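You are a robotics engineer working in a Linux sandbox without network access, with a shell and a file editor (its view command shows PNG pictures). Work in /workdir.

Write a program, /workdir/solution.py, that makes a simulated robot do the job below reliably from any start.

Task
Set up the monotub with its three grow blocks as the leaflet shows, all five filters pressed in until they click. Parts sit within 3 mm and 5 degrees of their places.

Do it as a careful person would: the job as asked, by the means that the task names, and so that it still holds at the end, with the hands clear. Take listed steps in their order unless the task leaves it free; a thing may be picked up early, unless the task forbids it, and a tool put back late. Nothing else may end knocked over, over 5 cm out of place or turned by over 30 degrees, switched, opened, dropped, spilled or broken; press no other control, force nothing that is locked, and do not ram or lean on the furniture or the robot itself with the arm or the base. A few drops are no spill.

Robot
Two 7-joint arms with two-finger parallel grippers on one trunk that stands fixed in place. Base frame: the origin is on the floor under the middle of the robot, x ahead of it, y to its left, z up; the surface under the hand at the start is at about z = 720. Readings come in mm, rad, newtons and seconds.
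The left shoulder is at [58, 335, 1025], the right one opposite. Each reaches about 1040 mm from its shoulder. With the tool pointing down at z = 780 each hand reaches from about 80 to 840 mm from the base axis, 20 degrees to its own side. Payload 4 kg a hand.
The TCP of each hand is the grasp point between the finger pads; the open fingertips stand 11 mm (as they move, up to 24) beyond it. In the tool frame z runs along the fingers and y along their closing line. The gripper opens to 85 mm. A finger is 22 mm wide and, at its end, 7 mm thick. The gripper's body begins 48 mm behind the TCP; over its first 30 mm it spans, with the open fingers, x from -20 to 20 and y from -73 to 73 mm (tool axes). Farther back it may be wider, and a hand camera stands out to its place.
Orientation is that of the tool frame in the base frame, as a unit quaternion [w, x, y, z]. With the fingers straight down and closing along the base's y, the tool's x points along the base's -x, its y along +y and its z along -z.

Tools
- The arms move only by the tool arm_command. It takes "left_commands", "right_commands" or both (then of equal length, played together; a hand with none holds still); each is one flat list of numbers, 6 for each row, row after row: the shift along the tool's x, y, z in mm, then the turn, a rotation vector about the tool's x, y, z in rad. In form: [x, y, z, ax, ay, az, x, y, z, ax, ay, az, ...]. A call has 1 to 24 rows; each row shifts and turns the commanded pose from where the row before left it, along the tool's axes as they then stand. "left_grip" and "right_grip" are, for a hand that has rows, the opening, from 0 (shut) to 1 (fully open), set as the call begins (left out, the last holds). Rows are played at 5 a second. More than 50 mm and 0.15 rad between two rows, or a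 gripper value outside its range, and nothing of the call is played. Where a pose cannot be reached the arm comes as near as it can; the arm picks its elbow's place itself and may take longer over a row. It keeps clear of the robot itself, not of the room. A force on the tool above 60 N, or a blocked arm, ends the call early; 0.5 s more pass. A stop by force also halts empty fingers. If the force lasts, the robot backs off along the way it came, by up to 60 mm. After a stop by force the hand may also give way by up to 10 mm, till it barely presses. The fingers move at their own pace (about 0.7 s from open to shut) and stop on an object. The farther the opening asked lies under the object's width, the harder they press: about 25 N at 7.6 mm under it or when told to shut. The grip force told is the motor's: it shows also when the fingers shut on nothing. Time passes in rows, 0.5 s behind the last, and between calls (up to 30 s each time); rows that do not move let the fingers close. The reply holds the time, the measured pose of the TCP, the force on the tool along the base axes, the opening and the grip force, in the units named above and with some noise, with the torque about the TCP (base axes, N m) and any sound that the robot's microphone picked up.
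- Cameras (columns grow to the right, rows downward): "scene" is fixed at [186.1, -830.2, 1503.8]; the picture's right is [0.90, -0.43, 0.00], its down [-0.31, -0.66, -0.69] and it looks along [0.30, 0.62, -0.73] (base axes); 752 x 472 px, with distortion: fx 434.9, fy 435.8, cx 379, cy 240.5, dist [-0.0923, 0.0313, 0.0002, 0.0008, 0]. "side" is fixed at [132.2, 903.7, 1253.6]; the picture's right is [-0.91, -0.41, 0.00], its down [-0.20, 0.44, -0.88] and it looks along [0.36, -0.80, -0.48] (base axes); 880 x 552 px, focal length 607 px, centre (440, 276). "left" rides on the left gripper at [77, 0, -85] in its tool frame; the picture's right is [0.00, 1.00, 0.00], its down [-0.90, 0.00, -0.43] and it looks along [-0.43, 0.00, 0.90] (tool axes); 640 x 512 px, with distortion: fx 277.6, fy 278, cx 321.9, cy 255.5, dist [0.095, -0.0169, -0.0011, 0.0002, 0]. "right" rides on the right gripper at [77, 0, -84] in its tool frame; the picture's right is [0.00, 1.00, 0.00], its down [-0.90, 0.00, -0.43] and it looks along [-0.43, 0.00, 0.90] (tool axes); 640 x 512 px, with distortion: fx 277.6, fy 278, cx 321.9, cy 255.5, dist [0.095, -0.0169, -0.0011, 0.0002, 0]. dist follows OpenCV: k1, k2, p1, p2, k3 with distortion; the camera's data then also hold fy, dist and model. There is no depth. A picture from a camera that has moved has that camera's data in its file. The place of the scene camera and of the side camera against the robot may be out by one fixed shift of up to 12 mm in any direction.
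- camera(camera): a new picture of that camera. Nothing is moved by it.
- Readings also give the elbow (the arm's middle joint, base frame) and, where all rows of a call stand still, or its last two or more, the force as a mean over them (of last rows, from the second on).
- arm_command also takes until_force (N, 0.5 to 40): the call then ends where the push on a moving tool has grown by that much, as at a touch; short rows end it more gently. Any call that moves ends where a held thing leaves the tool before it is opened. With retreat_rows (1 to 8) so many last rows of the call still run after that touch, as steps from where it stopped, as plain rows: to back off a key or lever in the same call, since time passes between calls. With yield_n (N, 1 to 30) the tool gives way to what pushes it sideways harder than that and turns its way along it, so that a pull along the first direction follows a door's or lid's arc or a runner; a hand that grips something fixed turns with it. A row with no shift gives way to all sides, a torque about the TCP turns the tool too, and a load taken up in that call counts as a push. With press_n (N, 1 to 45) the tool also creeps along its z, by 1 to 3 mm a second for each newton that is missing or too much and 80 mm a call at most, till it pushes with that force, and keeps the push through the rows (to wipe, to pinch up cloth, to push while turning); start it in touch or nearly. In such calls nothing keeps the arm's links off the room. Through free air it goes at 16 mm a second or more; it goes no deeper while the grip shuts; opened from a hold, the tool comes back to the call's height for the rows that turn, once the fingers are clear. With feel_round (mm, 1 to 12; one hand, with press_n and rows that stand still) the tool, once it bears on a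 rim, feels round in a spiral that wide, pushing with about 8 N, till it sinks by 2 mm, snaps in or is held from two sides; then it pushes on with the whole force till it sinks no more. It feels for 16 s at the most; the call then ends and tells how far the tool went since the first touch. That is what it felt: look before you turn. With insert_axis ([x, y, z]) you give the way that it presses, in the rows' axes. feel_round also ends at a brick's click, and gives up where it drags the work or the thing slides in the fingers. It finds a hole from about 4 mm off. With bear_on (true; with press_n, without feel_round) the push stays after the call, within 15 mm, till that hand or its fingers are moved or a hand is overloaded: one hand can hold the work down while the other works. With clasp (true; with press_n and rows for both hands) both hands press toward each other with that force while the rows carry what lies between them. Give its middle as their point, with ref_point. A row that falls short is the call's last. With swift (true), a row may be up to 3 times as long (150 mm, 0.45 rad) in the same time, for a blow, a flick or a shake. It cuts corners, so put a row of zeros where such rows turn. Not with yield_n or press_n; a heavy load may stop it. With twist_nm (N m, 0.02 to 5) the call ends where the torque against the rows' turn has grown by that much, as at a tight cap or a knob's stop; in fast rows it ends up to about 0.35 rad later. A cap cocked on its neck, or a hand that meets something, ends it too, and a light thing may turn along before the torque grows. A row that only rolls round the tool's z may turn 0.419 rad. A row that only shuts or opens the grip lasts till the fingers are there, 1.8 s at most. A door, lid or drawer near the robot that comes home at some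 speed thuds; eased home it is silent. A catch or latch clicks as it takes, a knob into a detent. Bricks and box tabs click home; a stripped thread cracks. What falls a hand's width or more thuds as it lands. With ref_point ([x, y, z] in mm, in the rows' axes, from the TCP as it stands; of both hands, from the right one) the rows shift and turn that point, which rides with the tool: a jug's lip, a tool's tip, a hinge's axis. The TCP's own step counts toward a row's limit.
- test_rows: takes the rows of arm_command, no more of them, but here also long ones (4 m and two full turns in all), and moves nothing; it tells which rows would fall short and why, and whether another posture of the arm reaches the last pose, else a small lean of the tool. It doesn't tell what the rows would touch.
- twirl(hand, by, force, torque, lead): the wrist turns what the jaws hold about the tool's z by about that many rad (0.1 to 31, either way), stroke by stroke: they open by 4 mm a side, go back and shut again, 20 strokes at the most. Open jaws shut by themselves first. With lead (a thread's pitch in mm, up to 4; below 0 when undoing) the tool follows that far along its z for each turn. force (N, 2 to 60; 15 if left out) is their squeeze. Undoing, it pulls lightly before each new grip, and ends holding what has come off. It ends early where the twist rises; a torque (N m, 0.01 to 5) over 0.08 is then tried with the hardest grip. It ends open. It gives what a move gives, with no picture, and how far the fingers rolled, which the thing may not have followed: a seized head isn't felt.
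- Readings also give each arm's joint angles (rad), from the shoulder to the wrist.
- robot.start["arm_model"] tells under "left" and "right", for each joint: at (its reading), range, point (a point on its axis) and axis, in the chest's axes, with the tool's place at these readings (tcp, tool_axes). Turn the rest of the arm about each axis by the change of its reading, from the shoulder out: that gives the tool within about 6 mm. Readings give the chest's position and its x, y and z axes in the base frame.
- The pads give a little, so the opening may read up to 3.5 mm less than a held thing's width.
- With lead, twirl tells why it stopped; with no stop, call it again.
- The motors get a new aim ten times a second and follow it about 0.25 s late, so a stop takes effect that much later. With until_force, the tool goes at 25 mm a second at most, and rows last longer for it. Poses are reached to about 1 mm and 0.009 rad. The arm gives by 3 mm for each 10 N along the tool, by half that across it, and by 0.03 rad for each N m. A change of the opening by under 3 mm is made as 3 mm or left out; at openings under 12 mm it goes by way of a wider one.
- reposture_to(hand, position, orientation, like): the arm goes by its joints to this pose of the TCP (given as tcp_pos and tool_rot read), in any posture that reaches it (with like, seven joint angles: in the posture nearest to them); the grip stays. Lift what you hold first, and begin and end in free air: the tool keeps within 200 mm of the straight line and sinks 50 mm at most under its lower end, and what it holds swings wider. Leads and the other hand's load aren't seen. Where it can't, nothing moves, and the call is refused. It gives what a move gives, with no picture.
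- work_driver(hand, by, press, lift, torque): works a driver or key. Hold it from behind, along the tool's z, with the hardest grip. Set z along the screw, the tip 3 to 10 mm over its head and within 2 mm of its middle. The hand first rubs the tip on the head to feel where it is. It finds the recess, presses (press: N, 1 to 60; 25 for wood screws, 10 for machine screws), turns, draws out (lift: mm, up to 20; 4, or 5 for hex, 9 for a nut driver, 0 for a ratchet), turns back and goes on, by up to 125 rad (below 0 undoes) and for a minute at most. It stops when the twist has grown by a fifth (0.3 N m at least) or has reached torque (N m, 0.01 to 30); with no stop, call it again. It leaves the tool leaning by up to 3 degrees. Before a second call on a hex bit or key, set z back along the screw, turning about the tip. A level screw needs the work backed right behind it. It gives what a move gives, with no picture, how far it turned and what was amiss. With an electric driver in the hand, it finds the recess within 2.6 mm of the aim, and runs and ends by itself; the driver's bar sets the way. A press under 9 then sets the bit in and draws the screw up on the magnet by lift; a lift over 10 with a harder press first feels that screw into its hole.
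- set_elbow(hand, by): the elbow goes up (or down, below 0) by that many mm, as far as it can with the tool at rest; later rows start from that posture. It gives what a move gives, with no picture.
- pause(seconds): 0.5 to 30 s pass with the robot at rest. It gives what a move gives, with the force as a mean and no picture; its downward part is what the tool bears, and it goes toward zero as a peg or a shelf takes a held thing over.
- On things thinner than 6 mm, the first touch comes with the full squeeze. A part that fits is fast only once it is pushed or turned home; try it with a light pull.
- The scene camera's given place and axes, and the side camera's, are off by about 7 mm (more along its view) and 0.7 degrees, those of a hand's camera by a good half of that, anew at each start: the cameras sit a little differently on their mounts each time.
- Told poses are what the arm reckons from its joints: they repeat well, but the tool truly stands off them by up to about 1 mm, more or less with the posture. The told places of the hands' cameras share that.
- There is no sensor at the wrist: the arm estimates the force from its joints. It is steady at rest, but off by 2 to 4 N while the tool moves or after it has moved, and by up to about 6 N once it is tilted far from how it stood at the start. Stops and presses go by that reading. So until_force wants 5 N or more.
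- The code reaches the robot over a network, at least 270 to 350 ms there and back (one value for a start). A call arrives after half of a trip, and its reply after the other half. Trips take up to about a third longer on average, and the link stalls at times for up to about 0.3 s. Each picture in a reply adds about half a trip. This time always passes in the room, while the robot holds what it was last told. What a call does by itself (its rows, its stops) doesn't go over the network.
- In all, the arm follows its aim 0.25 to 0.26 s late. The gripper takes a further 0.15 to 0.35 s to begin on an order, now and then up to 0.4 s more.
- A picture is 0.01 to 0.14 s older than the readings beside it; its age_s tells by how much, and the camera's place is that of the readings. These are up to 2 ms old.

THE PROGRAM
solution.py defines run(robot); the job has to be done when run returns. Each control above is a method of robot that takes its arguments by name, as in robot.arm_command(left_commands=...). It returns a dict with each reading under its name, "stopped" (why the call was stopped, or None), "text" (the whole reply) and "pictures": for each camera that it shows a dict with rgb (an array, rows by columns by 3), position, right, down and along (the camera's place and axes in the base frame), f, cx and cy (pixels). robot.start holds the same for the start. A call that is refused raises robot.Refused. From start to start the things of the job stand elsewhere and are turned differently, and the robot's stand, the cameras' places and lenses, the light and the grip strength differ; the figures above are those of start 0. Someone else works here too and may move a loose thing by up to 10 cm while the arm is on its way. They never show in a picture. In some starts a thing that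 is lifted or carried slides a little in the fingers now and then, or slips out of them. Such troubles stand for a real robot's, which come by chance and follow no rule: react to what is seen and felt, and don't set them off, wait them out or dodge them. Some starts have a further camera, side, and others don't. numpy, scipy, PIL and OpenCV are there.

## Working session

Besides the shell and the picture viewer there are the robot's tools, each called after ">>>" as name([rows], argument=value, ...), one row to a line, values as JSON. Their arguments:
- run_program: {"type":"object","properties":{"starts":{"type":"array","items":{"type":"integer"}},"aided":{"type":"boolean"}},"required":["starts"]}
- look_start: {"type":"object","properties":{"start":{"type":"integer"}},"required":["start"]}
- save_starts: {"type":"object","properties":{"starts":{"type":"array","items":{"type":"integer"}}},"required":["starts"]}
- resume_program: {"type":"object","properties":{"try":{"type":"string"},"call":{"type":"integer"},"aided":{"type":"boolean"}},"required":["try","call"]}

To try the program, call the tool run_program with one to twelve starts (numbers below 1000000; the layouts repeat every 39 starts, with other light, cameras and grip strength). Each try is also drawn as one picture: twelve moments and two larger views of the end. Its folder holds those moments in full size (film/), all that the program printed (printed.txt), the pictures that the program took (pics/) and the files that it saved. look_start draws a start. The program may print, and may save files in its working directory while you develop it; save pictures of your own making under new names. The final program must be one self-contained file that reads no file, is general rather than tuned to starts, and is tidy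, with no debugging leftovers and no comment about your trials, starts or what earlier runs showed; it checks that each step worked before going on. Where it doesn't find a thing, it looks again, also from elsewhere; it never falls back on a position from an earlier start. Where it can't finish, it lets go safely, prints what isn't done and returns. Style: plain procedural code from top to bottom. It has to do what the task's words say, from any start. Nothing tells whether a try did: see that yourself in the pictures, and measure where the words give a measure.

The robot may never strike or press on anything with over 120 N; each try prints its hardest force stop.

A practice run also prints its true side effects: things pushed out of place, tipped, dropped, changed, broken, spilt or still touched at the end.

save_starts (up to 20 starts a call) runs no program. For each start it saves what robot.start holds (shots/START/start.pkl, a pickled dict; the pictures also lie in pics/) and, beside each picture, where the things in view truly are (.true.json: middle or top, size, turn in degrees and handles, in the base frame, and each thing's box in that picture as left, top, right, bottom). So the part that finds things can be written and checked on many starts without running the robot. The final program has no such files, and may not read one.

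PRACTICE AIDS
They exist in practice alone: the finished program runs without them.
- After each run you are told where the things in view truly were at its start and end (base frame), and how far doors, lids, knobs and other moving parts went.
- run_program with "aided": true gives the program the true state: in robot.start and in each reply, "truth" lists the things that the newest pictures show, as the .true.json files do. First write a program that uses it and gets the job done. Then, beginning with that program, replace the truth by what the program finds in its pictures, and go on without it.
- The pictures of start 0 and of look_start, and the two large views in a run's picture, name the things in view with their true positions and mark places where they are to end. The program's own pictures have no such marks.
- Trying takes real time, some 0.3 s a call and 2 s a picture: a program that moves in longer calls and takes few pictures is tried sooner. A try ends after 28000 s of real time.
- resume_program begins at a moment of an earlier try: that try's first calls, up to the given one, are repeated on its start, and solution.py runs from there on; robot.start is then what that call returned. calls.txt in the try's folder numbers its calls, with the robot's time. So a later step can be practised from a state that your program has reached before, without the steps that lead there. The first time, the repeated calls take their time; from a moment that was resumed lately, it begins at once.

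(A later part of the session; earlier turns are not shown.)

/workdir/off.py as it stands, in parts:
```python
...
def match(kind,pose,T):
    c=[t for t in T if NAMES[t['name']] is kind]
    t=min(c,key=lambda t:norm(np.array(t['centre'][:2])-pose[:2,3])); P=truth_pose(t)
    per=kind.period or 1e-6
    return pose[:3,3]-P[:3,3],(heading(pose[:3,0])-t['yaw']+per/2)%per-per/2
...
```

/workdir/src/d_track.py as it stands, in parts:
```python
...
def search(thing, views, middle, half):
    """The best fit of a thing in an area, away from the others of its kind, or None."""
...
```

```bash
cd /workdir && cat src/e_plan.py src/f_act.py
```

```text
# ---------------------------------------------------------------- planning
# Each way of doing a thing has a cost, which is infinite where it cannot be done.

def grips_of(width, tips, spot, yaws, pitches, rolls=(0,)):
    """The tool poses on a part that put the fingertips at a height, with the same poses askew.

    A thin fin may be taken askew, to reach farther: it comes straight as the fingers shut.
    """
    ways = []
    for yaw, pitch in [(yaw, pitch) for yaw in yaws for pitch in pitches]:
        tip = at(*spot, tips + 11 * abs(np.sin(np.radians(pitch))))
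        back = at(z=-fingertip(width))
        takes = [((roll / 5) ** 2, raised(tip, abs(roll) / 7) @ pointing(yaw, pitch, roll) @ back) for roll in rolls]
        ways.append(Record(cost=(pitch / 15) ** 2, tool=tip @ pointing(yaw, pitch) @ back, takes=takes))
    return ways


# For each kind: its width between the pads, the openings to take it and to let it go, and its grips.
HANDLING = {kind.name: Record(width=width, wide=wide, loose=loose, grips=grips_of(width, *grips))
            for kind, width, wide, loose, *grips in [
                (GRID, 6, 30, 22, 21.5, (41.4, 0), (90, -90), range(9, 28, 3), range(-24, 25, 4)),
                (BLOCK, 55, 70, 61, 36, (0, 0), (90,), range(-10, 31, 5), range(-12, 13, 4)),
                (LID, 14, 40, 34, 18.5, (0, 0), (90, -90), range(-15, 41, 5)),
                (VENT, 37, 52, 50, 10, (13, 0), (180, 0), range(-15, 16, 5)),
                (NOZZLE, 30, 50, 46, 17, (0, 0), (0,), range(-15, 31, 5)),
                (GAUGE, 50, 68, 66, 12.5, (0, 0), (0,), range(-10, 21, 5)),
                (FAN, 50, 68, 66, 11, (0, 0), (0,), range(-10, 21, 5)),
                (CAP, 49, 68, 66, 7, (0, 0), (0,), range(-10, 21, 5))]}


def likenesses(kind):
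    """The turns that leave a part as it is."""
    return [rz(yaw) for yaw in range(0, 360, kind.period or 15)]


def strain(hand, *poses):
    """How awkward the worst of these tool poses is for an arm."""
    worst = 0
    for pose in poses:
        line = wrist_of(pose) - SHOULDER[hand]
        twist = abs((heading(pose[:3, 0]) - heading(line) + 180) % 360 - 180)
        if not NEAREST < norm(line) < FARTHEST or twist > 150:
            return np.inf
        worst = max(worst, (max(norm(line) - 680, 320 - norm(line), 0) / 25) ** 2 + (max(twist - 90, 0) / 30) ** 2
                    + max(-SIDE[hand] * pose[1, 3], 0) / 100)
    return worst


def tightness(tool, opening, solids, room=8):
    """The cost of the gripper coming nearer to the solids than it should."""
    solids = solids[(solids @ (tool @ [20, 0, -70, 1])).max(axis=1) < 140]
    gap = distances(carry(tool, gripper_skin(opening)), solids).min() if len(solids) else room
    return np.inf if gap < 1 else (max(room - gap, 0) / 2) ** 2


def arm_points(hand, pose):
    """Points along the forearm and the gripper, with the elbow up."""
    line = wrist_of(pose) - SHOULDER[hand]
    along = min((UPPER_ARM ** 2 - FOREARM ** 2 + line @ line) / (2 * norm(line)), UPPER_ARM)
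    upward = unit(UP - unit(line) * unit(line)[2])
    elbow = SHOULDER[hand] + along * unit(line) + np.sqrt(UPPER_ARM ** 2 - along ** 2) * upward
    return np.r_[np.linspace(elbow, wrist_of(pose), 8), np.linspace(wrist_of(pose), pose[:3, 3], 8),
                 carry(pose, [(65, 0, -100)])]


def crowding(hand, pose, other):
    """The cost of an arm coming near the other one, whose tool is at the pose other."""
    gap = norm(arm_points(hand, pose)[:, None] - arm_points(OTHER[hand], other), axis=2).min()
    return np.inf if gap < 125 else (max(220 - gap, 0) / 30) ** 2


def cheapest(ways, further):
    """Of ways that have a cost the one that costs least with its further cost added, or None."""
    best = None
    for way in sorted(ways, key=lambda way: way.cost):
        if way.cost >= (best.cost if best else np.inf):
            break
        way.cost += further(way)
        if way.cost < (best.cost if best else np.inf):
            best = way
    return best


def plan_take(hand, thing, pose, grip):
    """The best way to take a thing at a pose with a grip."""
    solids = solids_of(KIT.things, thing)
    ways = [Record(cost=cost + strain(hand, pose @ like @ tool, raised(pose @ like @ tool, 30)), like=like, tool=tool)
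            for like in likenesses(thing.kind) for cost, tool in grip.takes]
    return cheapest(ways, lambda way: tightness(pose @ way.like @ way.tool, HANDLING[thing.kind.name].wide, solids))


def plan_brace(hand, vent, pusher):
    """The best way for a hand to pinch a wall of the tub while the other pushes at a vent."""
    end = rz(heading(vent[:3, 0]))
    line = (inv(end) @ vent)[1, 3]
    spots = [(-143.5, y, 90, 0) for y in (-45, 0, 45)]
    spots += [(x, y, 0, 4) for x in (-100, -50, 0) for y in (-98.5, 98.5)]
    ways = []
    for x, y, yaw, cost in spots:
        for grip in grips_of(3, 114, (x, y), (yaw, yaw + 180), range(-20, 41, 10)):
            tool = KIT.tub.pose @ end @ grip.tool
            ways.append(Record(cost=cost + grip.cost + ((y - line) / 45) ** 2 + strain(hand, tool, raised(tool, 40)),
                               tool=end @ grip.tool))
    solids = solids_of(KIT.things, KIT.tub)
    return cheapest(ways, lambda way: crowding(hand, KIT.tub.pose @ way.tool, pusher)
                    + tightness(KIT.tub.pose @ way.tool, 25, solids))


def parting(pose, tool):
    """Where a tool that has set a block down leaning goes once it is open: so far outward that its
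    inner fingertip has pushed the block, which slips inward as it comes upright, back to its pose."""
    local, opening = inv(pose) @ tool, HANDLING[BLOCK.name].loose
    side = np.sign(local[0, 2])
    tips = carry(local, [(x, y * opening / 2, fingertip(opening)) for x in (-11, 11) for y in (-1, 1)])
    return pose @ at(side * (-27.5 - np.sort(side * tips[:, 0])[1])) @ local


def plan_put(hand, thing, seats, grip):
    """The best way to bring a thing, with the tool at grip on it, to one of some seats."""
    solids = solids_of(KIT.things, thing)
    ways = []
    for seat in seats:
        for like in likenesses(thing.kind):
            local = seat.local @ seat.lean @ like
            tool = seat.base.pose @ local @ grip
            ways.append(Record(cost=seat.cost + strain(hand, tool, raised(tool, seat.entry)), seat=seat, local=local))

    def further(way):
        tool = way.seat.base.pose @ way.local @ grip
        if way.seat.leans:
            tool = parting(way.seat.base.pose @ way.seat.local, tool)
        cost = tightness(tool, HANDLING[thing.kind.name].loose, solids, 6)
        if thing.kind is VENT and way.seat.base is KIT.tub:
            way.brace = plan_brace(OTHER[hand], way.seat.local, tool)
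            cost += way.brace.cost if way.brace else np.inf
        return cost
    return cheapest(ways, further)


def plan_move(thing, pose, seats, hands=HANDS):
    """The best way to bring a thing from a pose to one of some seats with one grip."""
    def further(way):
        way.take = plan_take(way.hand, thing, pose, way.grip)
        way.put = way.take and plan_put(way.hand, thing, seats, way.grip.tool)
        return way.take.cost + way.put.cost if way.put else np.inf
    return cheapest([Record(cost=grip.cost, hand=hand, grip=grip, thing=thing) for hand in hands
                     for grip in HANDLING[thing.kind.name].grips], further)


def seat_of(base, local, entry, cost=0.0, lean=np.eye(4), leans=False):
    """A place on a base, which a part comes down to from the height entry, leaning if need be."""
    return Record(base=base, local=local, entry=entry, cost=cost, lean=lean, leans=leans)


def block_seats(grid, pocket):
    """A block's seat. Next to the tub's wall the block leans inward, to leave room for the hand."""
    local = inv(grid.pose) @ halfway(KIT.tub.pose @ pocket, grid.pose @ raised(pocket, -4))
    side = np.sign(pocket[0, 3])
    if not side:
        return [seat_of(grid, local, 125)]
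    return [seat_of(grid, local, 125, lean / 3, at(1.3 * side) @ about((-24 * side, 0, 4), ry(-lean * side)), True)
            for lean in range(6, 14)]


def vent_seats(vent):
    """A filter's seat, also with the filter rolled about its stem, which lets the arm lean sideways."""
    return [seat_of(KIT.tub, vent, 40, cost, about((0, 0, 18.5), rx(side * roll)))
            for roll, cost in ((0, 0), (45, 15), (20, 40)) for side in ((1, -1) if roll else (1,))]


def free_seats(thing):
    """Seats for a thing on the bare table among the other things, those handy for both arms first."""
    solids, seats = solids_of(KIT.things, thing), []
    reach = thing.kind.edges[:, 0] * (1, 1, 0)
    body = np.concatenate([reach[::3] * share + 2 * UP for share in (1, 0.7, 0.4)])
    for x, y, yaw in np.mgrid[340:781:40, -600:601:40, 0:max(thing.kind.period, 1):30].reshape(3, -1).T:
        far = np.hypot(x - 58, abs(y) + 335)
        seats.append(seat_of(KIT.table, at(x, y) @ rz(yaw), 15, far / 50))
    for seat in sorted(seats, key=lambda seat: seat.cost):
        points = carry(KIT.table.pose @ seat.local, body)
        if distances(points, KIT.area).max() < 0 and distances(points, solids).min() > 20:
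            yield seat


def plan_relay(thing, seats):
    """A way to a free seat from which the thing can be brought on, or None."""
    ways = []
    for seat in islice(free_seats(thing), 150):
        way = plan_move(thing, thing.pose, [seat])
        onward = way and plan_move(thing, KIT.table.pose @ seat.local, seats)
        if onward:
            way.cost += onward.cost
            ways.append(way)
        if len(ways) == 5:
            break
    return min(ways, key=lambda way: way.cost, default=None)


# ---------------------------------------------------------------- getting about

PARKED = {hand: at(380, 500 * SIDE[hand], 1020) @ pointing(180) for hand in HANDS}


class Setback(Exception):
    """A step did not go as it should."""


def expect(condition, otherwise):
    if not condition:
        note('SETBACK', otherwise)  #D
        raise Setback(otherwise)


def follow(hand):
    """Lets what a hand holds go along with it."""
    if BOT.held[hand]:
        BOT.held[hand].pose = BOT.tool[hand] @ inv(BOT.held[hand].grip)


def go(hand, *poses, **options):
    ended = move({hand: poses}, **options)
    follow(hand)
    thing = BOT.held[hand]
    if thing and BOT.reply[hand + '_grip_width'] < HANDLING[thing.kind.name].width - 4:
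        BOT.held[hand] = None
        expect(False, f'the {thing.kind.name} slipped out of the fingers')
    return ended


def creep(hand, *poses, step=5.0):
    """Moves slowly and stops at a touch. Tells whether the hand got to the last pose."""
    go(hand, *poses, step=step, until_force=8)
    return apart(BOT.tool[hand], poses[-1])[0] < 3


def travel(hand, pose, opening=None):
    """Goes up till the hand and its load are above everything, across, and down to a pose."""
    thing = BOT.held[hand]
    points = gripper_skin(OPEN / 2)
    if thing:
        points = np.r_[points, carry(inv(thing.grip), thing.kind.edges[:, 0])]
    top = max(TABLE + TUB.height, *(carry(other.pose, other.kind.edges[:, 0])[:, 2].max()
                                    for other in KIT.things if other is not thing))
    above = [raised(end, max(top + 25 - carry(end, points)[:, 2].min(), 0)) for end in (BOT.tool[hand], pose)]
    if max(apart(BOT.tool[hand], pose)) < 12:
        above = []
    expect(go(hand, *above, pose, opening=opening), 'the way was blocked')


def park(hand):
    if apart(BOT.tool[hand], PARKED[hand])[0] > 20:
        travel(hand, PARKED[hand], OPEN)


# ---------------------------------------------------------------- surveying the table

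def tour(variant):
    """Pictures of the whole table from above; each variant takes them from other places."""
    shift = np.array([(0, 0, 0), (-70, 60, -30), (50, -40, 20)][variant % 3])
    views = []
    for hand in HANDS:
        if BOT.tool[hand][2, 3] < 980:
            park(hand)
    for place, pitch in (((560, 480, 1150), 5), ((720, 270, 1150), 30)):
        move({hand: [viewpoint((place + shift) * (1, SIDE[hand], 1), 180, pitch)] for hand in HANDS}, OPEN)
        views += [look(hand) for hand in HANDS]
    for hand in HANDS:
        post = viewpoint(((560, 90, 1170) + shift) * (1, SIDE[hand], 1), 90 * SIDE[hand], 20)
        move({hand: [post], OTHER[hand]: [PARKED[OTHER[hand]]]})
        views.append(look(hand))
    return views


def find_all(views, things):
    """Finds the things again or anew. Returns those that are missing."""
    missing = []
    for thing in things:
        if not (thing.pose[2, 3] > 0 and locate(thing, views)):
            result = search(thing, views, (620, -40), (400, 820))
            if result:
                settle(thing, result.pose)
            else:
                missing.append(thing)
    return missing


def survey():
    """Finds everything that stands on the table, looking again from elsewhere if need be."""
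    missing = [thing for thing in KIT.things if thing is KIT.top or not thing.placed]
    for _ in range(3):
        missing = find_all(tour(KIT.tours), missing)
        KIT.tours += 1
        if not missing:
            return


def first_survey():
    """Calibrates the hand cameras on the fingers and the things, and finds the things."""
    views = [view_of(hand, BOT.robot.start['pictures'][hand]) for hand in HANDS]
    views += tour(0)
    for view in views[2:4]:
        find_pads(view)
    calibrate(views, [], (3, 2, 2, 1.5))
    for some in (KIT.things[:3], KIT.things[3:]):
        find_all(views, some)
        found = [thing for thing in KIT.things if thing.pose[2, 3] > 0]
        calibrate(views, found, (4, 3, 2, 2, 1.5))
    KIT.tours = 1
    if len(found) < len(KIT.things):
        survey()
    feet = np.concatenate([carry(thing.pose, thing.kind.edges[:, 0])[:, :2] for thing in found])
    KIT.area = np.insert(ConvexHull(feet).equations, 2, 0, axis=1)[None]
    note('survey', [(t.kind.name, show(t.pose)) for t in KIT.things], [show(inv(MOUNT) @ BOT.mount[h]) for h in HANDS])  #D


def stays(thing, view):
    """Finds a thing again, from higher up if need be. Tells whether it still is where it was."""
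    before = thing.pose
    if not locate(thing, [view]):
        go(view.hand, raised(BOT.tool[view.hand], 1080 - BOT.tool[view.hand][2, 3]))
        expect(locate(thing, [look(view.hand)]), f'the {thing.kind.name} is not where it was')
        return False
    distance, angle = apart(before, thing.pose)
    return distance < 8 and (angle < 6 or not thing.kind.period)


# ---------------------------------------------------------------- taking and putting

def take(way):
    """Takes a thing as planned. Tells False, with the hand empty, if the thing has been moved."""
    hand, thing, handling = way.hand, way.thing, HANDLING[way.thing.kind.name]
    grip = way.take.like @ way.take.tool
    note('take', thing.kind.name, hand, tool_angles(hand, thing.pose @ grip).round(), round(way.cost, 1))  #D
    park(OTHER[hand])
    travel(hand, raised(thing.pose @ grip, 110 if thing.kind.radius > 50 else 70), OPEN)
    if not stays(thing, look(hand)):
        return False
    tool = thing.pose @ grip
    go(hand, raised(tool, 45), opening=handling.wide, rest=3)
    expect(creep(hand, tool), f'something is in the way at the {thing.kind.name}')
    width = set_grip(hand, handling.width - 12)
    note('width', width)  #D
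    expect(-3 < width - handling.width < (12 if thing.kind is GRID else 6), f'the fingers missed the {thing.kind.name}')
    thing.grip, BOT.held[hand] = way.grip.tool, thing
    go(hand, raised(tool, 40), step=8)
    expect(find_in_hand(thing, look(hand)), f'the {thing.kind.name} is not in the fingers')
    return True


def let_go(hand, way=None):
    """Opens a hand and draws it up, clear of what it held."""
    thing, BOT.held[hand] = BOT.held[hand], None
    set_grip(hand, HANDLING[thing.kind.name].loose if thing else BOT.reply[hand + '_grip_width'] + 18)
    if way and way.seat.leans:
        target = parting(way.seat.base.pose @ way.seat.local, BOT.tool[hand])
        go(hand, halfway(BOT.tool[hand], target), step=2)
        go(hand, target, step=1)
    closing = BOT.tool[hand][:3, 1]
    go(hand, at(*40 * (UP - closing * closing[2])) @ BOT.tool[hand], step=10)


def watch(hand):
    """A picture of the tub's rim from a corner, past the big part that the other hand holds over it."""
    posts = []
    for corner in (35, 50, 130, 145, 215, 230, 310, 325):
        for distance, height, pitch in ((300, 290, -20), (340, 300, -25), (270, 290, -10)):
            post = KIT.tub.pose @ rz(corner) @ viewpoint((distance, 0, height), 180, pitch)
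            posts.append(Record(cost=strain(hand, post) + max(post[0, 3] - 600, 0) / 10, pose=post))
    post = cheapest(posts, lambda post: crowding(hand, post.pose, BOT.tool[OTHER[hand]]))
    expect(post, 'there is no place to watch the tub from')
    travel(hand, post.pose, OPEN)
    return look(hand)


def aim(hand, seats, offset):
    """Brings the held thing to an offset from the best of its seats, and looks at both.

    Returns the way chosen, with the pose that the thing is to have.
    """
    thing = BOT.held[hand]
    for _ in range(4):
        way = plan_put(hand, thing, seats, thing.grip)
        expect(way, f'the {thing.kind.name} cannot be put in its place as it is held')
        base = way.seat.base
        travel(hand, raised(base.pose @ way.seat.local @ offset @ inv(way.seat.local) @ way.local @ thing.grip,
                            way.seat.entry + 20))
        view = look(hand)
        expect(find_in_hand(thing, view), f'the {thing.kind.name} is not in the fingers')
        before = KIT.tub.pose
        if not base.placed or stays(KIT.top, watch(OTHER[hand]) if thing.kind.radius > 100 else view):
            if thing.kind.radius > 100 and apart(before, KIT.tub.pose)[0] < 2.5:
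                settle(KIT.tub, halfway(before, KIT.tub.pose))
            way.goal = base.pose @ way.local
            note('put', thing.kind.name, tool_angles(hand, way.goal @ thing.grip).round(), round(way.cost, 1))  #D
            return way
        park(OTHER[hand])
    expect(False, 'the tub does not keep still')


def close_in(hand, pose):
    """Corrects the place of a hand that is nearly at a pose till it is there."""
    for _ in range(4):
        distance, angle = apart(BOT.tool[hand], pose)
        if distance < 0.7 and angle < 0.4:
            return
        go(hand, pose, step=3)


def lower(hand, goal, entry):
    """Lowers the held thing from the height entry to a pose. Tells whether it got there."""
    thing = BOT.held[hand]
    if entry > 50:
        go(hand, raised(goal, entry) @ thing.grip, step=10)
        if not creep(hand, raised(goal, 20) @ thing.grip):
            return False
        find_in_hand(thing, look(hand))
        entry = 16
    go(hand, raised(goal, entry) @ thing.grip, step=10)
    close_in(hand, raised(goal, entry) @ thing.grip)
    if creep(hand, raised(goal, 2.5) @ thing.grip, step=3) and not BOT.reply['stopped']:
        close_in(hand, raised(goal, 2.5) @ thing.grip)
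        creep(hand, goal @ thing.grip, step=1)
    note('lowered', show(inv(goal) @ thing.pose), BOT.reply[hand + '_contact_force'])  #D
    return thing.pose[2, 3] - goal[2, 3] < 3.5


def press(shifts):
    """Pushes on in small steps till there is a click, then eases off. Tells whether it clicked."""
    hand = list(shifts)[0]
    before, BOT.heard, steps = np.array(BOT.reply[hand + '_contact_force']), '', 0
    while 'snap' not in BOT.heard and steps < 18 and (before - BOT.reply[hand + '_contact_force']) @ unit(shifts[hand]) < 34:
        nudge(shifts)
        steps += 1
    note('pressed', steps, BOT.heard, [BOT.reply[h + '_contact_force'] for h in shifts])  #D
    force = (before - BOT.reply[hand + '_contact_force']) @ unit(shifts[hand])
    while force > 2 and steps > 0:
        back = min(max(int(force / 5), 1), steps)
        nudge({name: -back * shift for name, shift in shifts.items()})
        force, steps = (before - BOT.reply[hand + '_contact_force']) @ unit(shifts[hand]), steps - back
    note('eased', steps, [BOT.reply[h + '_contact_force'] for h in shifts])  #D
    follow(hand)
    return 'snap' in BOT.heard


def put_down(hand, seats):
    """Sets the held thing down on one of the seats; the fan filter is pressed home. Returns the seat."""
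    thing = BOT.held[hand]
    for _ in range(3):
        way = aim(hand, seats, at())
        if thing.kind is CAP and way.seat.base.placed:
            done = lower(hand, raised(way.goal, 2.5), way.seat.entry) and press({hand: -1.2 * UP})
        else:
            done = lower(hand, way.goal, way.seat.entry)
        if done:
            let_go(hand, way)
            thing.pose = way.seat.base.pose @ way.seat.local
            return way.seat
        go(hand, raised(way.goal, way.seat.entry) @ thing.grip, step=12)
    expect(False, f'the {thing.kind.name} does not go into its place')


def brace(hand, grip):
    """Pinches a wall of the tub."""
    travel(hand, raised(KIT.tub.pose @ grip, 60), 30)
    expect(stays(KIT.tub, look(hand)), 'the tub has been moved')
    expect(creep(hand, raised(KIT.tub.pose @ grip, 35), KIT.tub.pose @ grip), 'something is in the way at the wall')
    expect(1 < set_grip(hand, 0) < 6, 'the fingers missed the wall')


def push_in(hand, seats):
    """Pushes the held filter into a vent till it clicks, while the other hand holds the tub."""
    thing, helper = BOT.held[hand], OTHER[hand]
    way = aim(hand, seats, at(55) if thing.grip[0, 0] < 0 else at(-30, 0, 45))
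    post = BOT.tool[hand]
    brace(helper, way.brace.tool)
    for _ in range(3):
        view = look(hand)
        expect(find_in_hand(thing, view) and locate(KIT.tub, [view]), 'the filter or its vent cannot be seen')
        goal = KIT.tub.pose @ way.local
        outward = goal[:3, 0]
        before, nearly, home = (at(*gap * outward) @ goal @ thing.grip for gap in (40, 20, 1))
        go(hand, raised(before, 60), step=20)
        expect(creep(hand, before, nearly), 'something is in the way at the vent')
        go(hand, nearly)
        creep(hand, home, step=1.5)
        note('entered', show(inv(goal) @ thing.pose), BOT.reply[hand + '_contact_force'])  #D
        if (thing.pose - goal)[:3, 3] @ outward < 5 and press({hand: -1.2 * outward, helper: 1.2 * outward}):
            set_grip(hand, HANDLING[VENT.name].loose)
            BOT.held[hand], thing.pose = None, KIT.tub.pose @ way.local
            go(hand, at(*12 * outward) @ BOT.tool[hand], raised(before, 30), step=12)
            let_go(helper)
            park(helper)
            return way.seat
        go(hand, before, raised(before, 60), post, step=8)
    expect(False, 'the vent filter does not click')


def sits(hand, thing, seat):
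    """Looks at a thing that has been let go. Tells whether it sits in its seat."""
    go(hand, raised(BOT.tool[hand], 125 if thing.kind.radius > 50 else 25), opening=OPEN)
    view = look(hand)
    if thing.kind is not LID:
        before = KIT.top.pose
        expect(locate(KIT.top, [view]), 'the tub is not where it was')
        thing.pose = KIT.top.pose @ inv(before) @ thing.pose
    place = seat.base.pose @ seat.local
    result = fit_thing(thing, thing.pose, [view], PERCHED)
    error = inv(place) @ result.pose
    note('SITS', thing.kind.name, show(error), round(result.share, 2), result.count)  #D
    expect(result.share > 0.35, f'the {thing.kind.name} is not where it was put')
    if thing.kind is VENT:
        thing.pose = result.pose
        return norm(carry(error, (0, 0, 18.5)) - (0, 0, 18.5)) < 3 and error[0, 0] > np.cos(np.radians(5))
    if abs(error[2, 3]) > 4.5 or error[2, 2] < np.cos(np.radians(4)):
        thing.pose = result.pose
        return False
    result = fit_thing(thing, thing.pose, [view])
    thing.pose, error = result.pose, inv(place) @ result.pose
    note('LEVEL', thing.kind.name, show(error), round(result.share, 2), result.count)  #D
    slack = {GRID.name: 1.6, BLOCK.name: 2.8}.get(thing.kind.name, 5)
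    return norm(error[:2, 3]) < slack and (not thing.kind.period or abs(heading(error[:2, 0])) < 3)


# ---------------------------------------------------------------- the job

def recover():
    """Frees the hands, setting down what they hold, and looks over the table again."""
    for hand in HANDS:
        if not BOT.held[hand]:
            if BOT.tool[hand][2, 3] < 900:
                let_go(hand)
            park(hand)
    for hand in HANDS:
        if BOT.held[hand]:
            put_down(hand, list(islice(free_seats(BOT.held[hand]), 400)))
    survey()


def install(kind, seats):
    """Brings a part of a kind into one of its seats, trying again where something goes wrong."""
    things = [thing for thing in KIT.things if thing.kind is kind and not thing.placed]
    for _ in range(6):
        try:
            ways = [way for way in (plan_move(thing, thing.pose, seats) for thing in things) if way]
            way = min(ways, key=lambda way: way.cost, default=None) or plan_relay(things[0], seats)
            expect(way, f'no hand can bring the {kind.name} to its place')
            things = [way.thing]
            if not take(way):
                continue
            if way.put.seat.base is KIT.table:
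                put_down(way.hand, [way.put.seat])
                continue
            seat = (push_in if kind is VENT else put_down)(way.hand, seats)
            if sits(way.hand, way.thing, seat):
                way.thing.placed = True
                return way.thing
        except Setback as setback:
            print(f'Looking again, as {setback}.')
            recover()
    expect(False, f'the {kind.name} is not in its place')


def assemble():
    """The steps of the leaflet."""
    grid = install(GRID, [seat_of(KIT.tub, at(z=4), 135)])
    for pocket in POCKETS:
        install(BLOCK, block_seats(grid, pocket))
    for vent in sorted(VENTS, key=lambda vent: -(KIT.tub.pose @ vent)[0, 3]):
        install(VENT, vent_seats(vent))
    KIT.top = install(LID, [seat_of(KIT.tub, at(z=120) @ rz(yaw), 18) for yaw in (0, 180)])
    install(NOZZLE, [seat_of(KIT.top, at(*NOZZLE_HOLE, 5), 22)])
    install(GAUGE, [seat_of(KIT.top, at(*GAUGE_HOLE, 6), 22)])
    fan = install(FAN, [seat_of(KIT.top, at(*FAN_HOLE, 14), 18)])
    install(CAP, [seat_of(fan, at(z=18), 16)])


def begin(robot):
    BOT.robot, BOT.tool, BOT.skins, BOT.heard = robot, {}, {}, ''
    BOT.gain = {hand: np.ones(3) for hand in HANDS}
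    BOT.mount = {hand: MOUNT for hand in HANDS}
    BOT.held = {hand: None for hand in HANDS}
    keep(robot.start)
    KIT.things = [Record(kind=kind, pose=NOWHERE, placed=kind is TUB) for kind in PARTS]
    KIT.tub = KIT.top = KIT.things[0]
    KIT.table = Record(pose=at(z=TABLE), placed=False)


def run(robot):
    begin(robot)
    first_survey()
    assemble()
    for hand in HANDS:
        park(hand)
    print('The monotub is set up.')
```

```bash
cd /workdir && cat devlog.py && cat off.py && ls tmp/*.py && ls runs && ls runs/015* | head -30
```

```text
# ---- development logging (not part of the final program) ----
_run = run
_LOG = []
_OUT = []
def show(T):
    return '(%.1f %.1f %.1f | %.1f %.1f %.1f)' % (*T[:3, 3], *Rotation.from_matrix(T[:3, :3]).as_euler('xyz', degrees=True))
def note(*a):
    if not _OUT: _OUT.append(open('log.txt', 'w', buffering=1))
    print(len(_LOG) - 1, 't%.0f' % BOT.reply['t'], *[str(x).replace('np.float64', '') for x in a], file=_OUT[0])
def run(robot):
    import pickle, traceback, time
    log = _LOG
    del log[:]
    def strip(r):
        d = {k: v for k, v in r.items() if k != 'pictures'}
        d['pictures'] = {c: {a: b for a, b in p.items() if a != 'rgb'} for c, p in r.get('pictures', {}).items()}
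        if hasattr(KIT, 'things'):
            d['state'] = ([(t.kind.name, t.pose.copy(), t.placed) for t in KIT.things], dict(BOT.mount))
        return d
    class W:
        Refused = robot.Refused
        start = robot.start
        def __getattr__(self, name):
            f = getattr(robot, name)
            def g(**kw):
                try:
                    r = f(**kw)
                except robot.Refused as e:
                    log.append((name, kw, {'refused': str(e), 'pictures': {}}))
                    raise
                log.append((name, kw, strip(r)))
                if r.get('truth'): globals()['TRUTH'] = r['truth']
                if r.get('heard') and r['heard'] != 'snap': note('HEARD', r['heard'])
                return r
            return g
    log.append(('start', {}, strip(robot.start)))
    globals()['TRUTH'] = robot.start.get('truth')
    try:
        _run(W())
    except Exception:
        print(traceback.format_exc()[-200:]); note(traceback.format_exc())
    finally:
        print('cpu', round(time.process_time(), 1), 'calls', len(log) - 1)
        pickle.dump(log, open('log.pkl', 'wb'))
"""offline helpers"""
import sys, os, glob, pickle, json, time
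import numpy as np, cv2
src=''.join(open(f).read() for f in sorted(glob.glob('/workdir/src/*.py')))
exec(compile(src,'src','exec'))
np.set_printoptions(precision=2,suppress=True,linewidth=220)
def note(*a): print(*a)
def reset(start):
    BOT.tool={}; BOT.heard=''; BOT.skins={}; BOT.gain={h:np.ones(3) for h in HANDS}; BOT.mount={h:MOUNT.copy() for h in HANDS}; keep(start)
def load(d,only=None):
    log=pickle.load(open(d+'/log.pkl','rb')); reset(log[0][2])
    files={c:sorted(glob.glob(f'{d}/pics/*_{c}.png')) for c in HANDS}; idx={c:0 for c in HANDS}; out=[]; truth={}
    for n,(name,kw,r) in enumerate(log):
        if 'left_tcp_pos' in r: keep(r)
        for c,p in r['pictures'].items():
            if c not in HANDS or idx[c]>=len(files[c]): continue
            f=files[c][idx[c]]; idx[c]+=1
            if only is not None and n not in only: continue
            p=dict(p,rgb=cv2.imread(f)[:,:,::-1]); v=view_of(c,p); v.file=f; v.call=n; v.truth=r.get('truth'); v.reply=BOT.reply; out.append(v)
    return out,log
NAMES={'monotub':TUB,'drain grid':GRID,'grow block':BLOCK,'monotub lid':LID,'vent filter':VENT,'mist nozzle':NOZZLE,'humidity gauge':GAUGE,'air fan':FAN,'fan filter':CAP}
def layout(s):
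    T={}
    for f in glob.glob(f'/workdir/shots/{s%39}/pics/*.true.json'):
        for t in json.load(open(f))['things']:
            if t['name'] in NAMES: T[(t['name'],tuple(t['centre']))]=t
    return list(T.values())
def tile(ims,out,cols):
    H=max(i.shape[0] for i in ims);W=max(i.shape[1] for i in ims)
    ims=[cv2.copyMakeBorder(i,0,H-i.shape[0],0,W-i.shape[1],0) for i in ims]
    while len(ims)%cols: ims.append(ims[0]*0)
    cv2.imwrite(out,np.vstack([np.hstack(ims[i:i+cols]) for i in range(0,len(ims),cols)]))
def draw(v,things,z=1.,crop=None,size=None,pads=False,others=None):
    sets=[seen_edges(v,t.kind,t.pose,solids_of(others or things,t)) for t in things]+([moved_edges(v.tool,PAD_STRIPS)] if pads else [])
    E=np.concatenate(sets); im=np.clip(v.image[:,:,::-1]*1.15,0,255).astype(np.uint8); lo=np.zeros(2); hi=np.array([640,512.])
    if len(E):
        uv=project(v,E[:,0]); o,w,_=compare(v,E,1.5)
        if crop: lo=np.maximum(uv.min(0)-crop,0); hi=np.minimum(uv.max(0)+crop,hi); z=size/max(hi-lo)
    im=cv2.warpAffine(im,np.array([[z,0,-lo[0]*z],[0,z,-lo[1]*z]]),tuple(((hi-lo)*z).astype(int)),flags=cv2.INTER_CUBIC)
    if len(E):
        for q,ww in zip(uv,w): cv2.circle(im,tuple(np.round((q-lo)*z*8).astype(int)),9,(0,255,0) if ww>0.2 else (0,0,255),-1,cv2.LINE_AA,3)
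    return im
def show(T): return f'{T[:3,3].round(1)} {Rotation.from_matrix(T[:3,:3]).as_euler("ZYX",degrees=True).round(1)}'
def truth_pose(t):
    k=NAMES[t['name']]; c=t['centre']
    return at(c[0],c[1],t['foot_top_z'][0])@rz(t['yaw'])
def match(kind,pose,T):
    c=[t for t in T if NAMES[t['name']] is kind]
    t=min(c,key=lambda t:norm(np.array(t['centre'][:2])-pose[:2,3])); P=truth_pose(t)
    per=kind.period or 1e-6
    return pose[:3,3]-P[:3,3],(heading(pose[:3,0])-t['yaw']+per/2)%per-per/2
KINDS={k.name:k for k in NAMES.values()}
def state(log,n):
    while 'state' not in log[n][2]: n-=1
    th,m=log[n][2]['state']; BOT.mount=dict(m)
    KIT.things=[Record(kind=KINDS[k],pose=p.copy(),placed=pl) for k,p,pl in th]; KIT.tub=KIT.top=KIT.things[0]
    if KIT.things[1].placed: KIT.top=KIT.things[1]
    return KIT.things
def overlay(d,calls,out='tmp/a.png',cols=2,z=1.2):
    views,log=load(d,set(calls)); ims=[]
    for v in views:
        th=state(log,min(v.call+1,len(log)-1)); ims.append(draw(v,[t for t in th if t.pose[2,3]>0],z))
    tile(ims,out,cols)
def tail(d,pat='',skip='search|survey'):
    import re
    for l in open(d+'/log.txt'):
        if re.search(pat,l) and not re.search(skip,l): print(l.rstrip()[:170])
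tmp/cal1.py
tmp/cal2.py
tmp/col.py
tmp/dims.py
tmp/drift.py
tmp/e1.py
tmp/e2.py
tmp/e3.py
tmp/e4.py
tmp/e5.py
tmp/e6.py
tmp/e7.py
tmp/lay.py
tmp/mount.py
tmp/p13.py
tmp/s1.py
tmp/sheet.py
tmp/slides.py
tmp/slips.py
tmp/t1.py
tmp/t2.py
tmp/t3.py
tmp/t4.py
tmp/tomo.py
tmp/tr.py
tmp/trk.py
003_start0
004_start0
005_start0
006_start0
007_start0
008_start0
009_start0
010_start39
010_start40
010_start41
010_start42
010_start43
010_start44
010_start45
010_start46
010_start47
010_start48
010_start49
010_start50
011_start0
012_start0
012_start1
012_start5
013_start1
013_start5
014_start0
014_start1
015_start10
015_start11
015_start12
015_start13
015_start2
015_start3
015_start4
015_start5
015_start6
015_start7
015_start8
015_start9
runs/015_start10:
calls.txt
film
film.png
log.pkl
log.txt
pics
printed.txt
solution.py

runs/015_start11:
calls.txt
film
film.png
log.pkl
log.txt
pics
printed.txt
solution.py

runs/015_start12:
calls.txt
film
film.png
log.pkl
log.txt
pics
printed.txt
solution.py
```

View /workdir/start0/pics/000_scene.png

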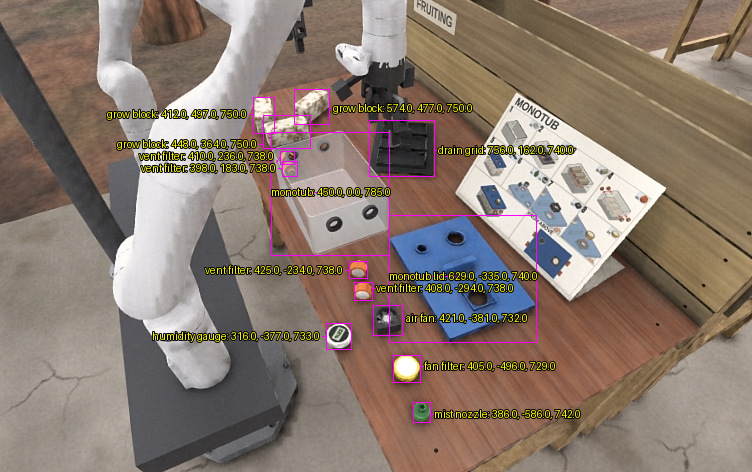

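```bash
cd /workdir && export OPENBLAS_NUM_THREADS=1 && cat tmp/slips.py && python3 tmp/slips.py 'runs/01[2-5]*' 2>&1 | tail -40; cat tmp/t4.py; cat tmp/cal2.py
```

```text
import sys,glob,pickle,numpy as np
np.set_printoptions(precision=1,suppress=True,linewidth=200)
for d in sorted(sum([glob.glob(a) for a in sys.argv[1:]],[])):
    try: log=pickle.load(open(d+'/log.pkl','rb'))
    except Exception: continue
    for n,(name,kw,r) in enumerate(log):
        if r.get('stopped') and 'left the tool' in r['stopped']:
            h='left' if 'left hand' in r['stopped'] else 'right'
            m=n-1
            while log[m][0]=='camera': m-=1
            p=log[m][2]
            before=log[n-1][2].get('truth') or []
            tcp=np.array(p[h+'_tcp_pos'])
            t=min(before,key=lambda t:np.linalg.norm(np.array(t['centre'])-tcp)) if before else None
            print(d[5:],n,r['stopped'][8:17],r.get('heard'),'from',tcp,'at',r[h+'_tcp_pos'],'w',p[h+'_grip_width'],'F',p[h+'_grip_force'],'dt %.1f'%(r['t']-p['t']))
            if t:
                print('    ',t['name'],t['centre'],t['yaw'],t['tilt'])
                others=[np.array(o['centre']) for o in before if o['name']==t['name'] and o is not t]
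                for k in (n,n+1,n+2,n+5,n+9):
                    c=[o for o in log[min(k,len(log)-1)][2].get('truth') or [] if o['name']==t['name'] and all(np.linalg.norm(np.array(o['centre'])-q)>30 for q in others)]
                    c.sort(key=lambda o:np.linalg.norm(np.array(o['centre'])-tcp))
                    if c and k in (n,n+5): print('       ',k,c[0]['centre'],c[0]['yaw'],c[0]['tilt'])
013_start1 94 in row 7  None from [401.8 494.5 775.8] at [400.8, 496.0, 815.8] w 54.7 F 44.1 dt 2.4
     grow block [401.0, 495.0, 750.0] -104.0 0
        94 [400.0, 494.0, 750.0] -103.0 1
        99 [400.0, 496.0, 750.0] -103.0 0
014_start0 46 in row 8  thud from [448.1 364.5 815.9] at [449.9, 216.9, 934.4] w 54.9 F 24.4 dt 2.7
     grow block [448.0, 364.0, 790.0] -91.0 0
        46 [458.0, 387.0, 750.0] -39.0 89
        51 [459.0, 385.0, 747.0] -87.0 90
014_start1 20 in row 6  thud from [768.4  71.7 806.9] at [684.6, 38.5, 925.5] w 6.0 F 43.0 dt 2.6
     drain grid [778.0, 32.0, 779.0] -84.0 1
        20 [780.0, 31.0, 740.0] -84.0 0
        25 [780.0, 31.0, 740.0] -84.0 0
014_start1 85 in row 9  thud from [650.9 470.5 815.1] at [571.0, 273.2, 934.4] w 55.2 F 43.9 dt 3.1
     grow block [651.0, 471.0, 789.0] -119.0 0
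        85 [613.0, 374.0, 750.0] -107.0 0
        90 [613.0, 374.0, 750.0] -107.0 0
014_start1 126 in row 3  None from [401.9 495.7 815.8] at [401.1, 496.1, 922.7] w 54.7 F 43.4 dt 1.9
     grow block [402.0, 495.0, 790.0] -104.0 0
        126 [401.0, 497.0, 750.0] -104.0 0
        131 [401.0, 497.0, 750.0] -104.0 0
015_start5 18 in row 5  None from [654.3 266.6 768.1] at [653.8, 265.3, 804.0] w 6.0 F 43.2 dt 1.7
     drain grid [615.0, 277.0, 740.0] -11.0 0
        18 [615.0, 276.0, 740.0] -11.0 0
        23 [615.0, 276.0, 740.0] -11.0 0
015_start5 165 in row 12 thud from [344.  401.2 816.1] at [477.0, 103.2, 931.6] w 56.0 F 44.1 dt 3.8
     grow block [344.0, 400.0, 789.0] -166.0 0
        165 [407.0, 162.0, 750.0] 171.0 0
        170 [407.0, 162.0, 750.0] 171.0 0
015_start7 143 in row 7  None from [370.4 426.2 815.5] at [396.4, 300.6, 933.4] w 55.1 F 27.5 dt 3.0
     grow block [372.0, 427.0, 789.0] -91.0 0
        143 [349.0, 768.0, 273.0] 17.0 146
        148 [294.0, 820.0, 30.0] -27.0 180
import sys; sys.path.insert(0,'/workdir')
from off import *
exec(open('/workdir/tmp/t3.py').read().split('for s in map')[0].split('from off import *')[1])
for s in map(int,sys.argv[1:]):
    KIT.things,KIT.tub=things_of(s); tub=KIT.tub; out=[]
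    t=[t for t in KIT.things if t.kind is VENT][0]
    for v in VENTS:
        o=''
        for h in HANDS:
            ps=[(plan_put(h,t,vent_seats(v),g.tool),g) for g in HANDLING[VENT.name].grips]
            p,g=min(ps,key=lambda p:p[0].cost+p[1].cost if p[0] else np.inf)
            if p:
                a=tool_angles(h,g.tool); o+=f'{h[0]}{p.cost:.0f}(p{a[1]:.0f}{"F" if g.tool[0,0]<0 else ""}{"R" if p.seat.cost else ""} b{p.brace.cost:.0f}) '
        out.append(o)
    print(s,tub.pose[:2,3],round(heading(tub.pose[:2,0])),'|'.join(out).replace('p-0','p0'),flush=True)
import sys,re; sys.path.insert(0,'/workdir')
from off import *
for d in sorted(sum([glob.glob(a) for a in sys.argv[1:]],[])):
    lines=open(d+'/log.txt').read().split('\n')
    calls={int(l.split()[0]):l.split()[3] for l in lines if re.match(r'\d+ t\d+ locate (tub|lid)',l)}
    hand={h:[] for h in HANDS}; h=None; first=False
    for l in lines:
        m=re.search(r' take (.*) (left|right) ',l)
        if m: h=m.group(2); first=True
        m=re.match(r'(\d+) t(\d+) in hand (.*) \((\S+) (\S+) (\S+) ',l)
        if m and first: hand[h].append(m.group(3)[:2]+m.group(6)); first=False
    views,log=load(d,set(calls)); out={h:[] for h in HANDS}
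    for v in views:
        th=state(log,min(v.call+1,len(log)-1)); t=th[0] if calls[v.call]=='tub' else th[1]
        if v.tool[2,3]>1000: continue
        a=fit_thing(t,t.pose,[v]); b=fit_thing(t,t.pose,[v],[10,10,3,.005,.005,10])
        out[v.hand].append('%s%.1f(%d>%d)'%(calls[v.call][0].replace('t',''),b.pose[2,3]-t.pose[2,3],a.share*100,b.share*100))
    for h in HANDS: print(d[9:],h[0],'hand',' '.join(hand[h][:9]),'\n      ',' '.join(out[h][:16]))
```

```bash
cd /workdir && cp -r src tmp/src_v1 && python3 - <<'E'
import glob,re,collections
W=collections.defaultdict(list); S=collections.defaultdict(list)
for f in glob.glob('runs/01[45]*/log.txt'):
    k=None; prev=''
    for l in open(f):
        m=re.search(r' take (.*) (left|right) ',l)
        if m: k=m.group(1)
        m=re.search(r' width (\S+)',l)
        if m: W[k].append(float(m.group(1)))
        m=re.match(r'\d+ t\d+ (locate|in hand|SITS|LEVEL) (.*) \(.*\) (\S+) (\d+)',l)
        if m and k: S[m.group(1),m.group(2)].append(float(m.group(3)))
import numpy as np
for k,v in W.items(): print(k,np.percentile(v,[0,10,50,90,100]))
for k,v in sorted(S.items()): print(k,len(v),np.percentile(v,[0,5,20,50,100]).round(2))
E
sed -n 1,25p tmp/t3.py
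```

```text
drain grid [0.   4.72 6.   6.   6.9 ]
grow block [54.7  54.7  54.8  58.73 59.9 ]
vent filter [36.7 36.7 36.8 37.2 37.3]
lid [13.9 13.9 14.  14.1 14.1]
mist nozzle [29.1  29.17 29.65 30.   30.  ]
humidity gauge [48.9  49.39 49.9  50.03 50.1 ]
fan [38.   47.52 49.9  50.02 50.1 ]
fan filter [49.1  49.17 49.6  49.93 50.  ]
('LEVEL', 'drain grid') 18 [0.81 0.82 0.84 0.89 0.95]
('LEVEL', 'fan') 8 [0.68 0.69 0.73 0.76 0.86]
('LEVEL', 'fan filter') 8 [0.94 0.94 0.95 0.95 0.95]
('LEVEL', 'grow block') 33 [0.83 0.88 0.93 0.94 0.94]
('LEVEL', 'humidity gauge') 8 [0.93 0.93 0.94 0.95 0.95]
('LEVEL', 'lid') 9 [0.91 0.92 0.93 0.96 0.98]
('LEVEL', 'mist nozzle') 8 [0.85 0.86 0.89 0.93 0.95]
('SITS', 'drain grid') 18 [0.85 0.86 0.87 0.9  0.95]
('SITS', 'fan') 8 [0.72 0.72 0.73 0.77 0.88]
('SITS', 'fan filter') 8 [0.94 0.94 0.94 0.95 0.95]
('SITS', 'grow block') 33 [0.9  0.91 0.93 0.94 0.94]
('SITS', 'humidity gauge') 8 [0.93 0.93 0.94 0.95 0.95]
('SITS', 'lid') 9 [0.92 0.93 0.95 0.96 0.98]
('SITS', 'mist nozzle') 8 [0.85 0.87 0.9  0.93 0.95]
('SITS', 'vent filter') 40 [0.74 0.76 0.85 0.94 0.95]
('in hand', 'drain grid') 73 [0.49 0.65 0.78 0.81 0.88]
('in hand', 'fan') 16 [0.6  0.61 0.62 0.66 0.75]
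('in hand', 'fan filter') 16 [0.84 0.85 0.88 0.89 0.92]
('in hand', 'grow block') 106 [0.36 0.76 0.79 0.83 0.91]
('in hand', 'humidity gauge') 16 [0.67 0.72 0.77 0.8  0.89]
('in hand', 'lid') 18 [0.83 0.84 0.84 0.86 0.89]
('in hand', 'mist nozzle') 16 [0.72 0.76 0.79 0.82 0.88]
('in hand', 'vent filter') 173 [0.7  0.73 0.75 0.77 0.91]
('locate', 'drain grid') 40 [0.1  0.16 0.69 0.8  0.95]
('locate', 'fan') 59 [0.13 0.67 0.73 0.83 0.93]
('locate', 'fan filter') 58 [0.72 0.74 0.82 0.9  0.98]
('locate', 'grow block') 127 [0.07 0.3  0.8  0.89 0.97]
('locate', 'humidity gauge') 57 [0.8  0.83 0.88 0.93 0.98]
('locate', 'lid') 123 [0.56 0.72 0.84 0.89 0.98]
('locate', 'mist nozzle') 63 [0.58 0.64 0.7  0.81 0.95]
('locate', 'tub') 361 [0.21 0.54 0.68 0.81 0.94]
('locate', 'vent filter') 194 [0.67 0.76 0.84 0.88 0.97]
import sys; sys.path.insert(0,'/workdir')
from off import *
BOT.skins={}
def things_of(s):
    T=layout(s); th=[Record(kind=NAMES[t['name']],pose=truth_pose(t),placed=False) for t in T]
    tub=[t for t in th if t.kind is TUB][0]
    for t in th:
        if t.kind is VENT:
            t.pose=t.pose@rz(-62)
            if t.pose[:2,0]@(t.pose[:2,3]-tub.pose[:2,3])<0: t.pose=t.pose@rz(180)
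    return th,tub
def desc(p):
    if not p: return 'NONE'
    a=tool_angles(p.hand,p.thing.pose@p.take.like@p.take.tool)
    return f'{p.hand[0]} p{a[1]:.0f}'+(f' r{a[2]:.0f}' if abs(a[2])>1 else '')+f' {p.take.cost:.0f}+{p.put.cost:.0f}'
for s in map(int,sys.argv[1:]):
    KIT.things,KIT.tub=things_of(s); tub=KIT.tub; out=[]; t0=time.time()
    def do(kind,seats):
        ps=[plan_move(t,t.pose,seats) for t in KIT.things if t.kind is kind and not t.placed]
        p=min(ps,key=lambda p:p.cost if p else np.inf); out.append(kind.name[:3]+' '+desc(p))
        t=p.thing if p else [t for t in KIT.things if t.kind is kind and not t.placed][0]
        seat=p.put.seat if p else seats[0]
        t.pose=seat.base.pose@seat.local; t.placed=True
        return t,seat
    grid,_=do(GRID,[seat_of(tub,at(z=4),140)])
```

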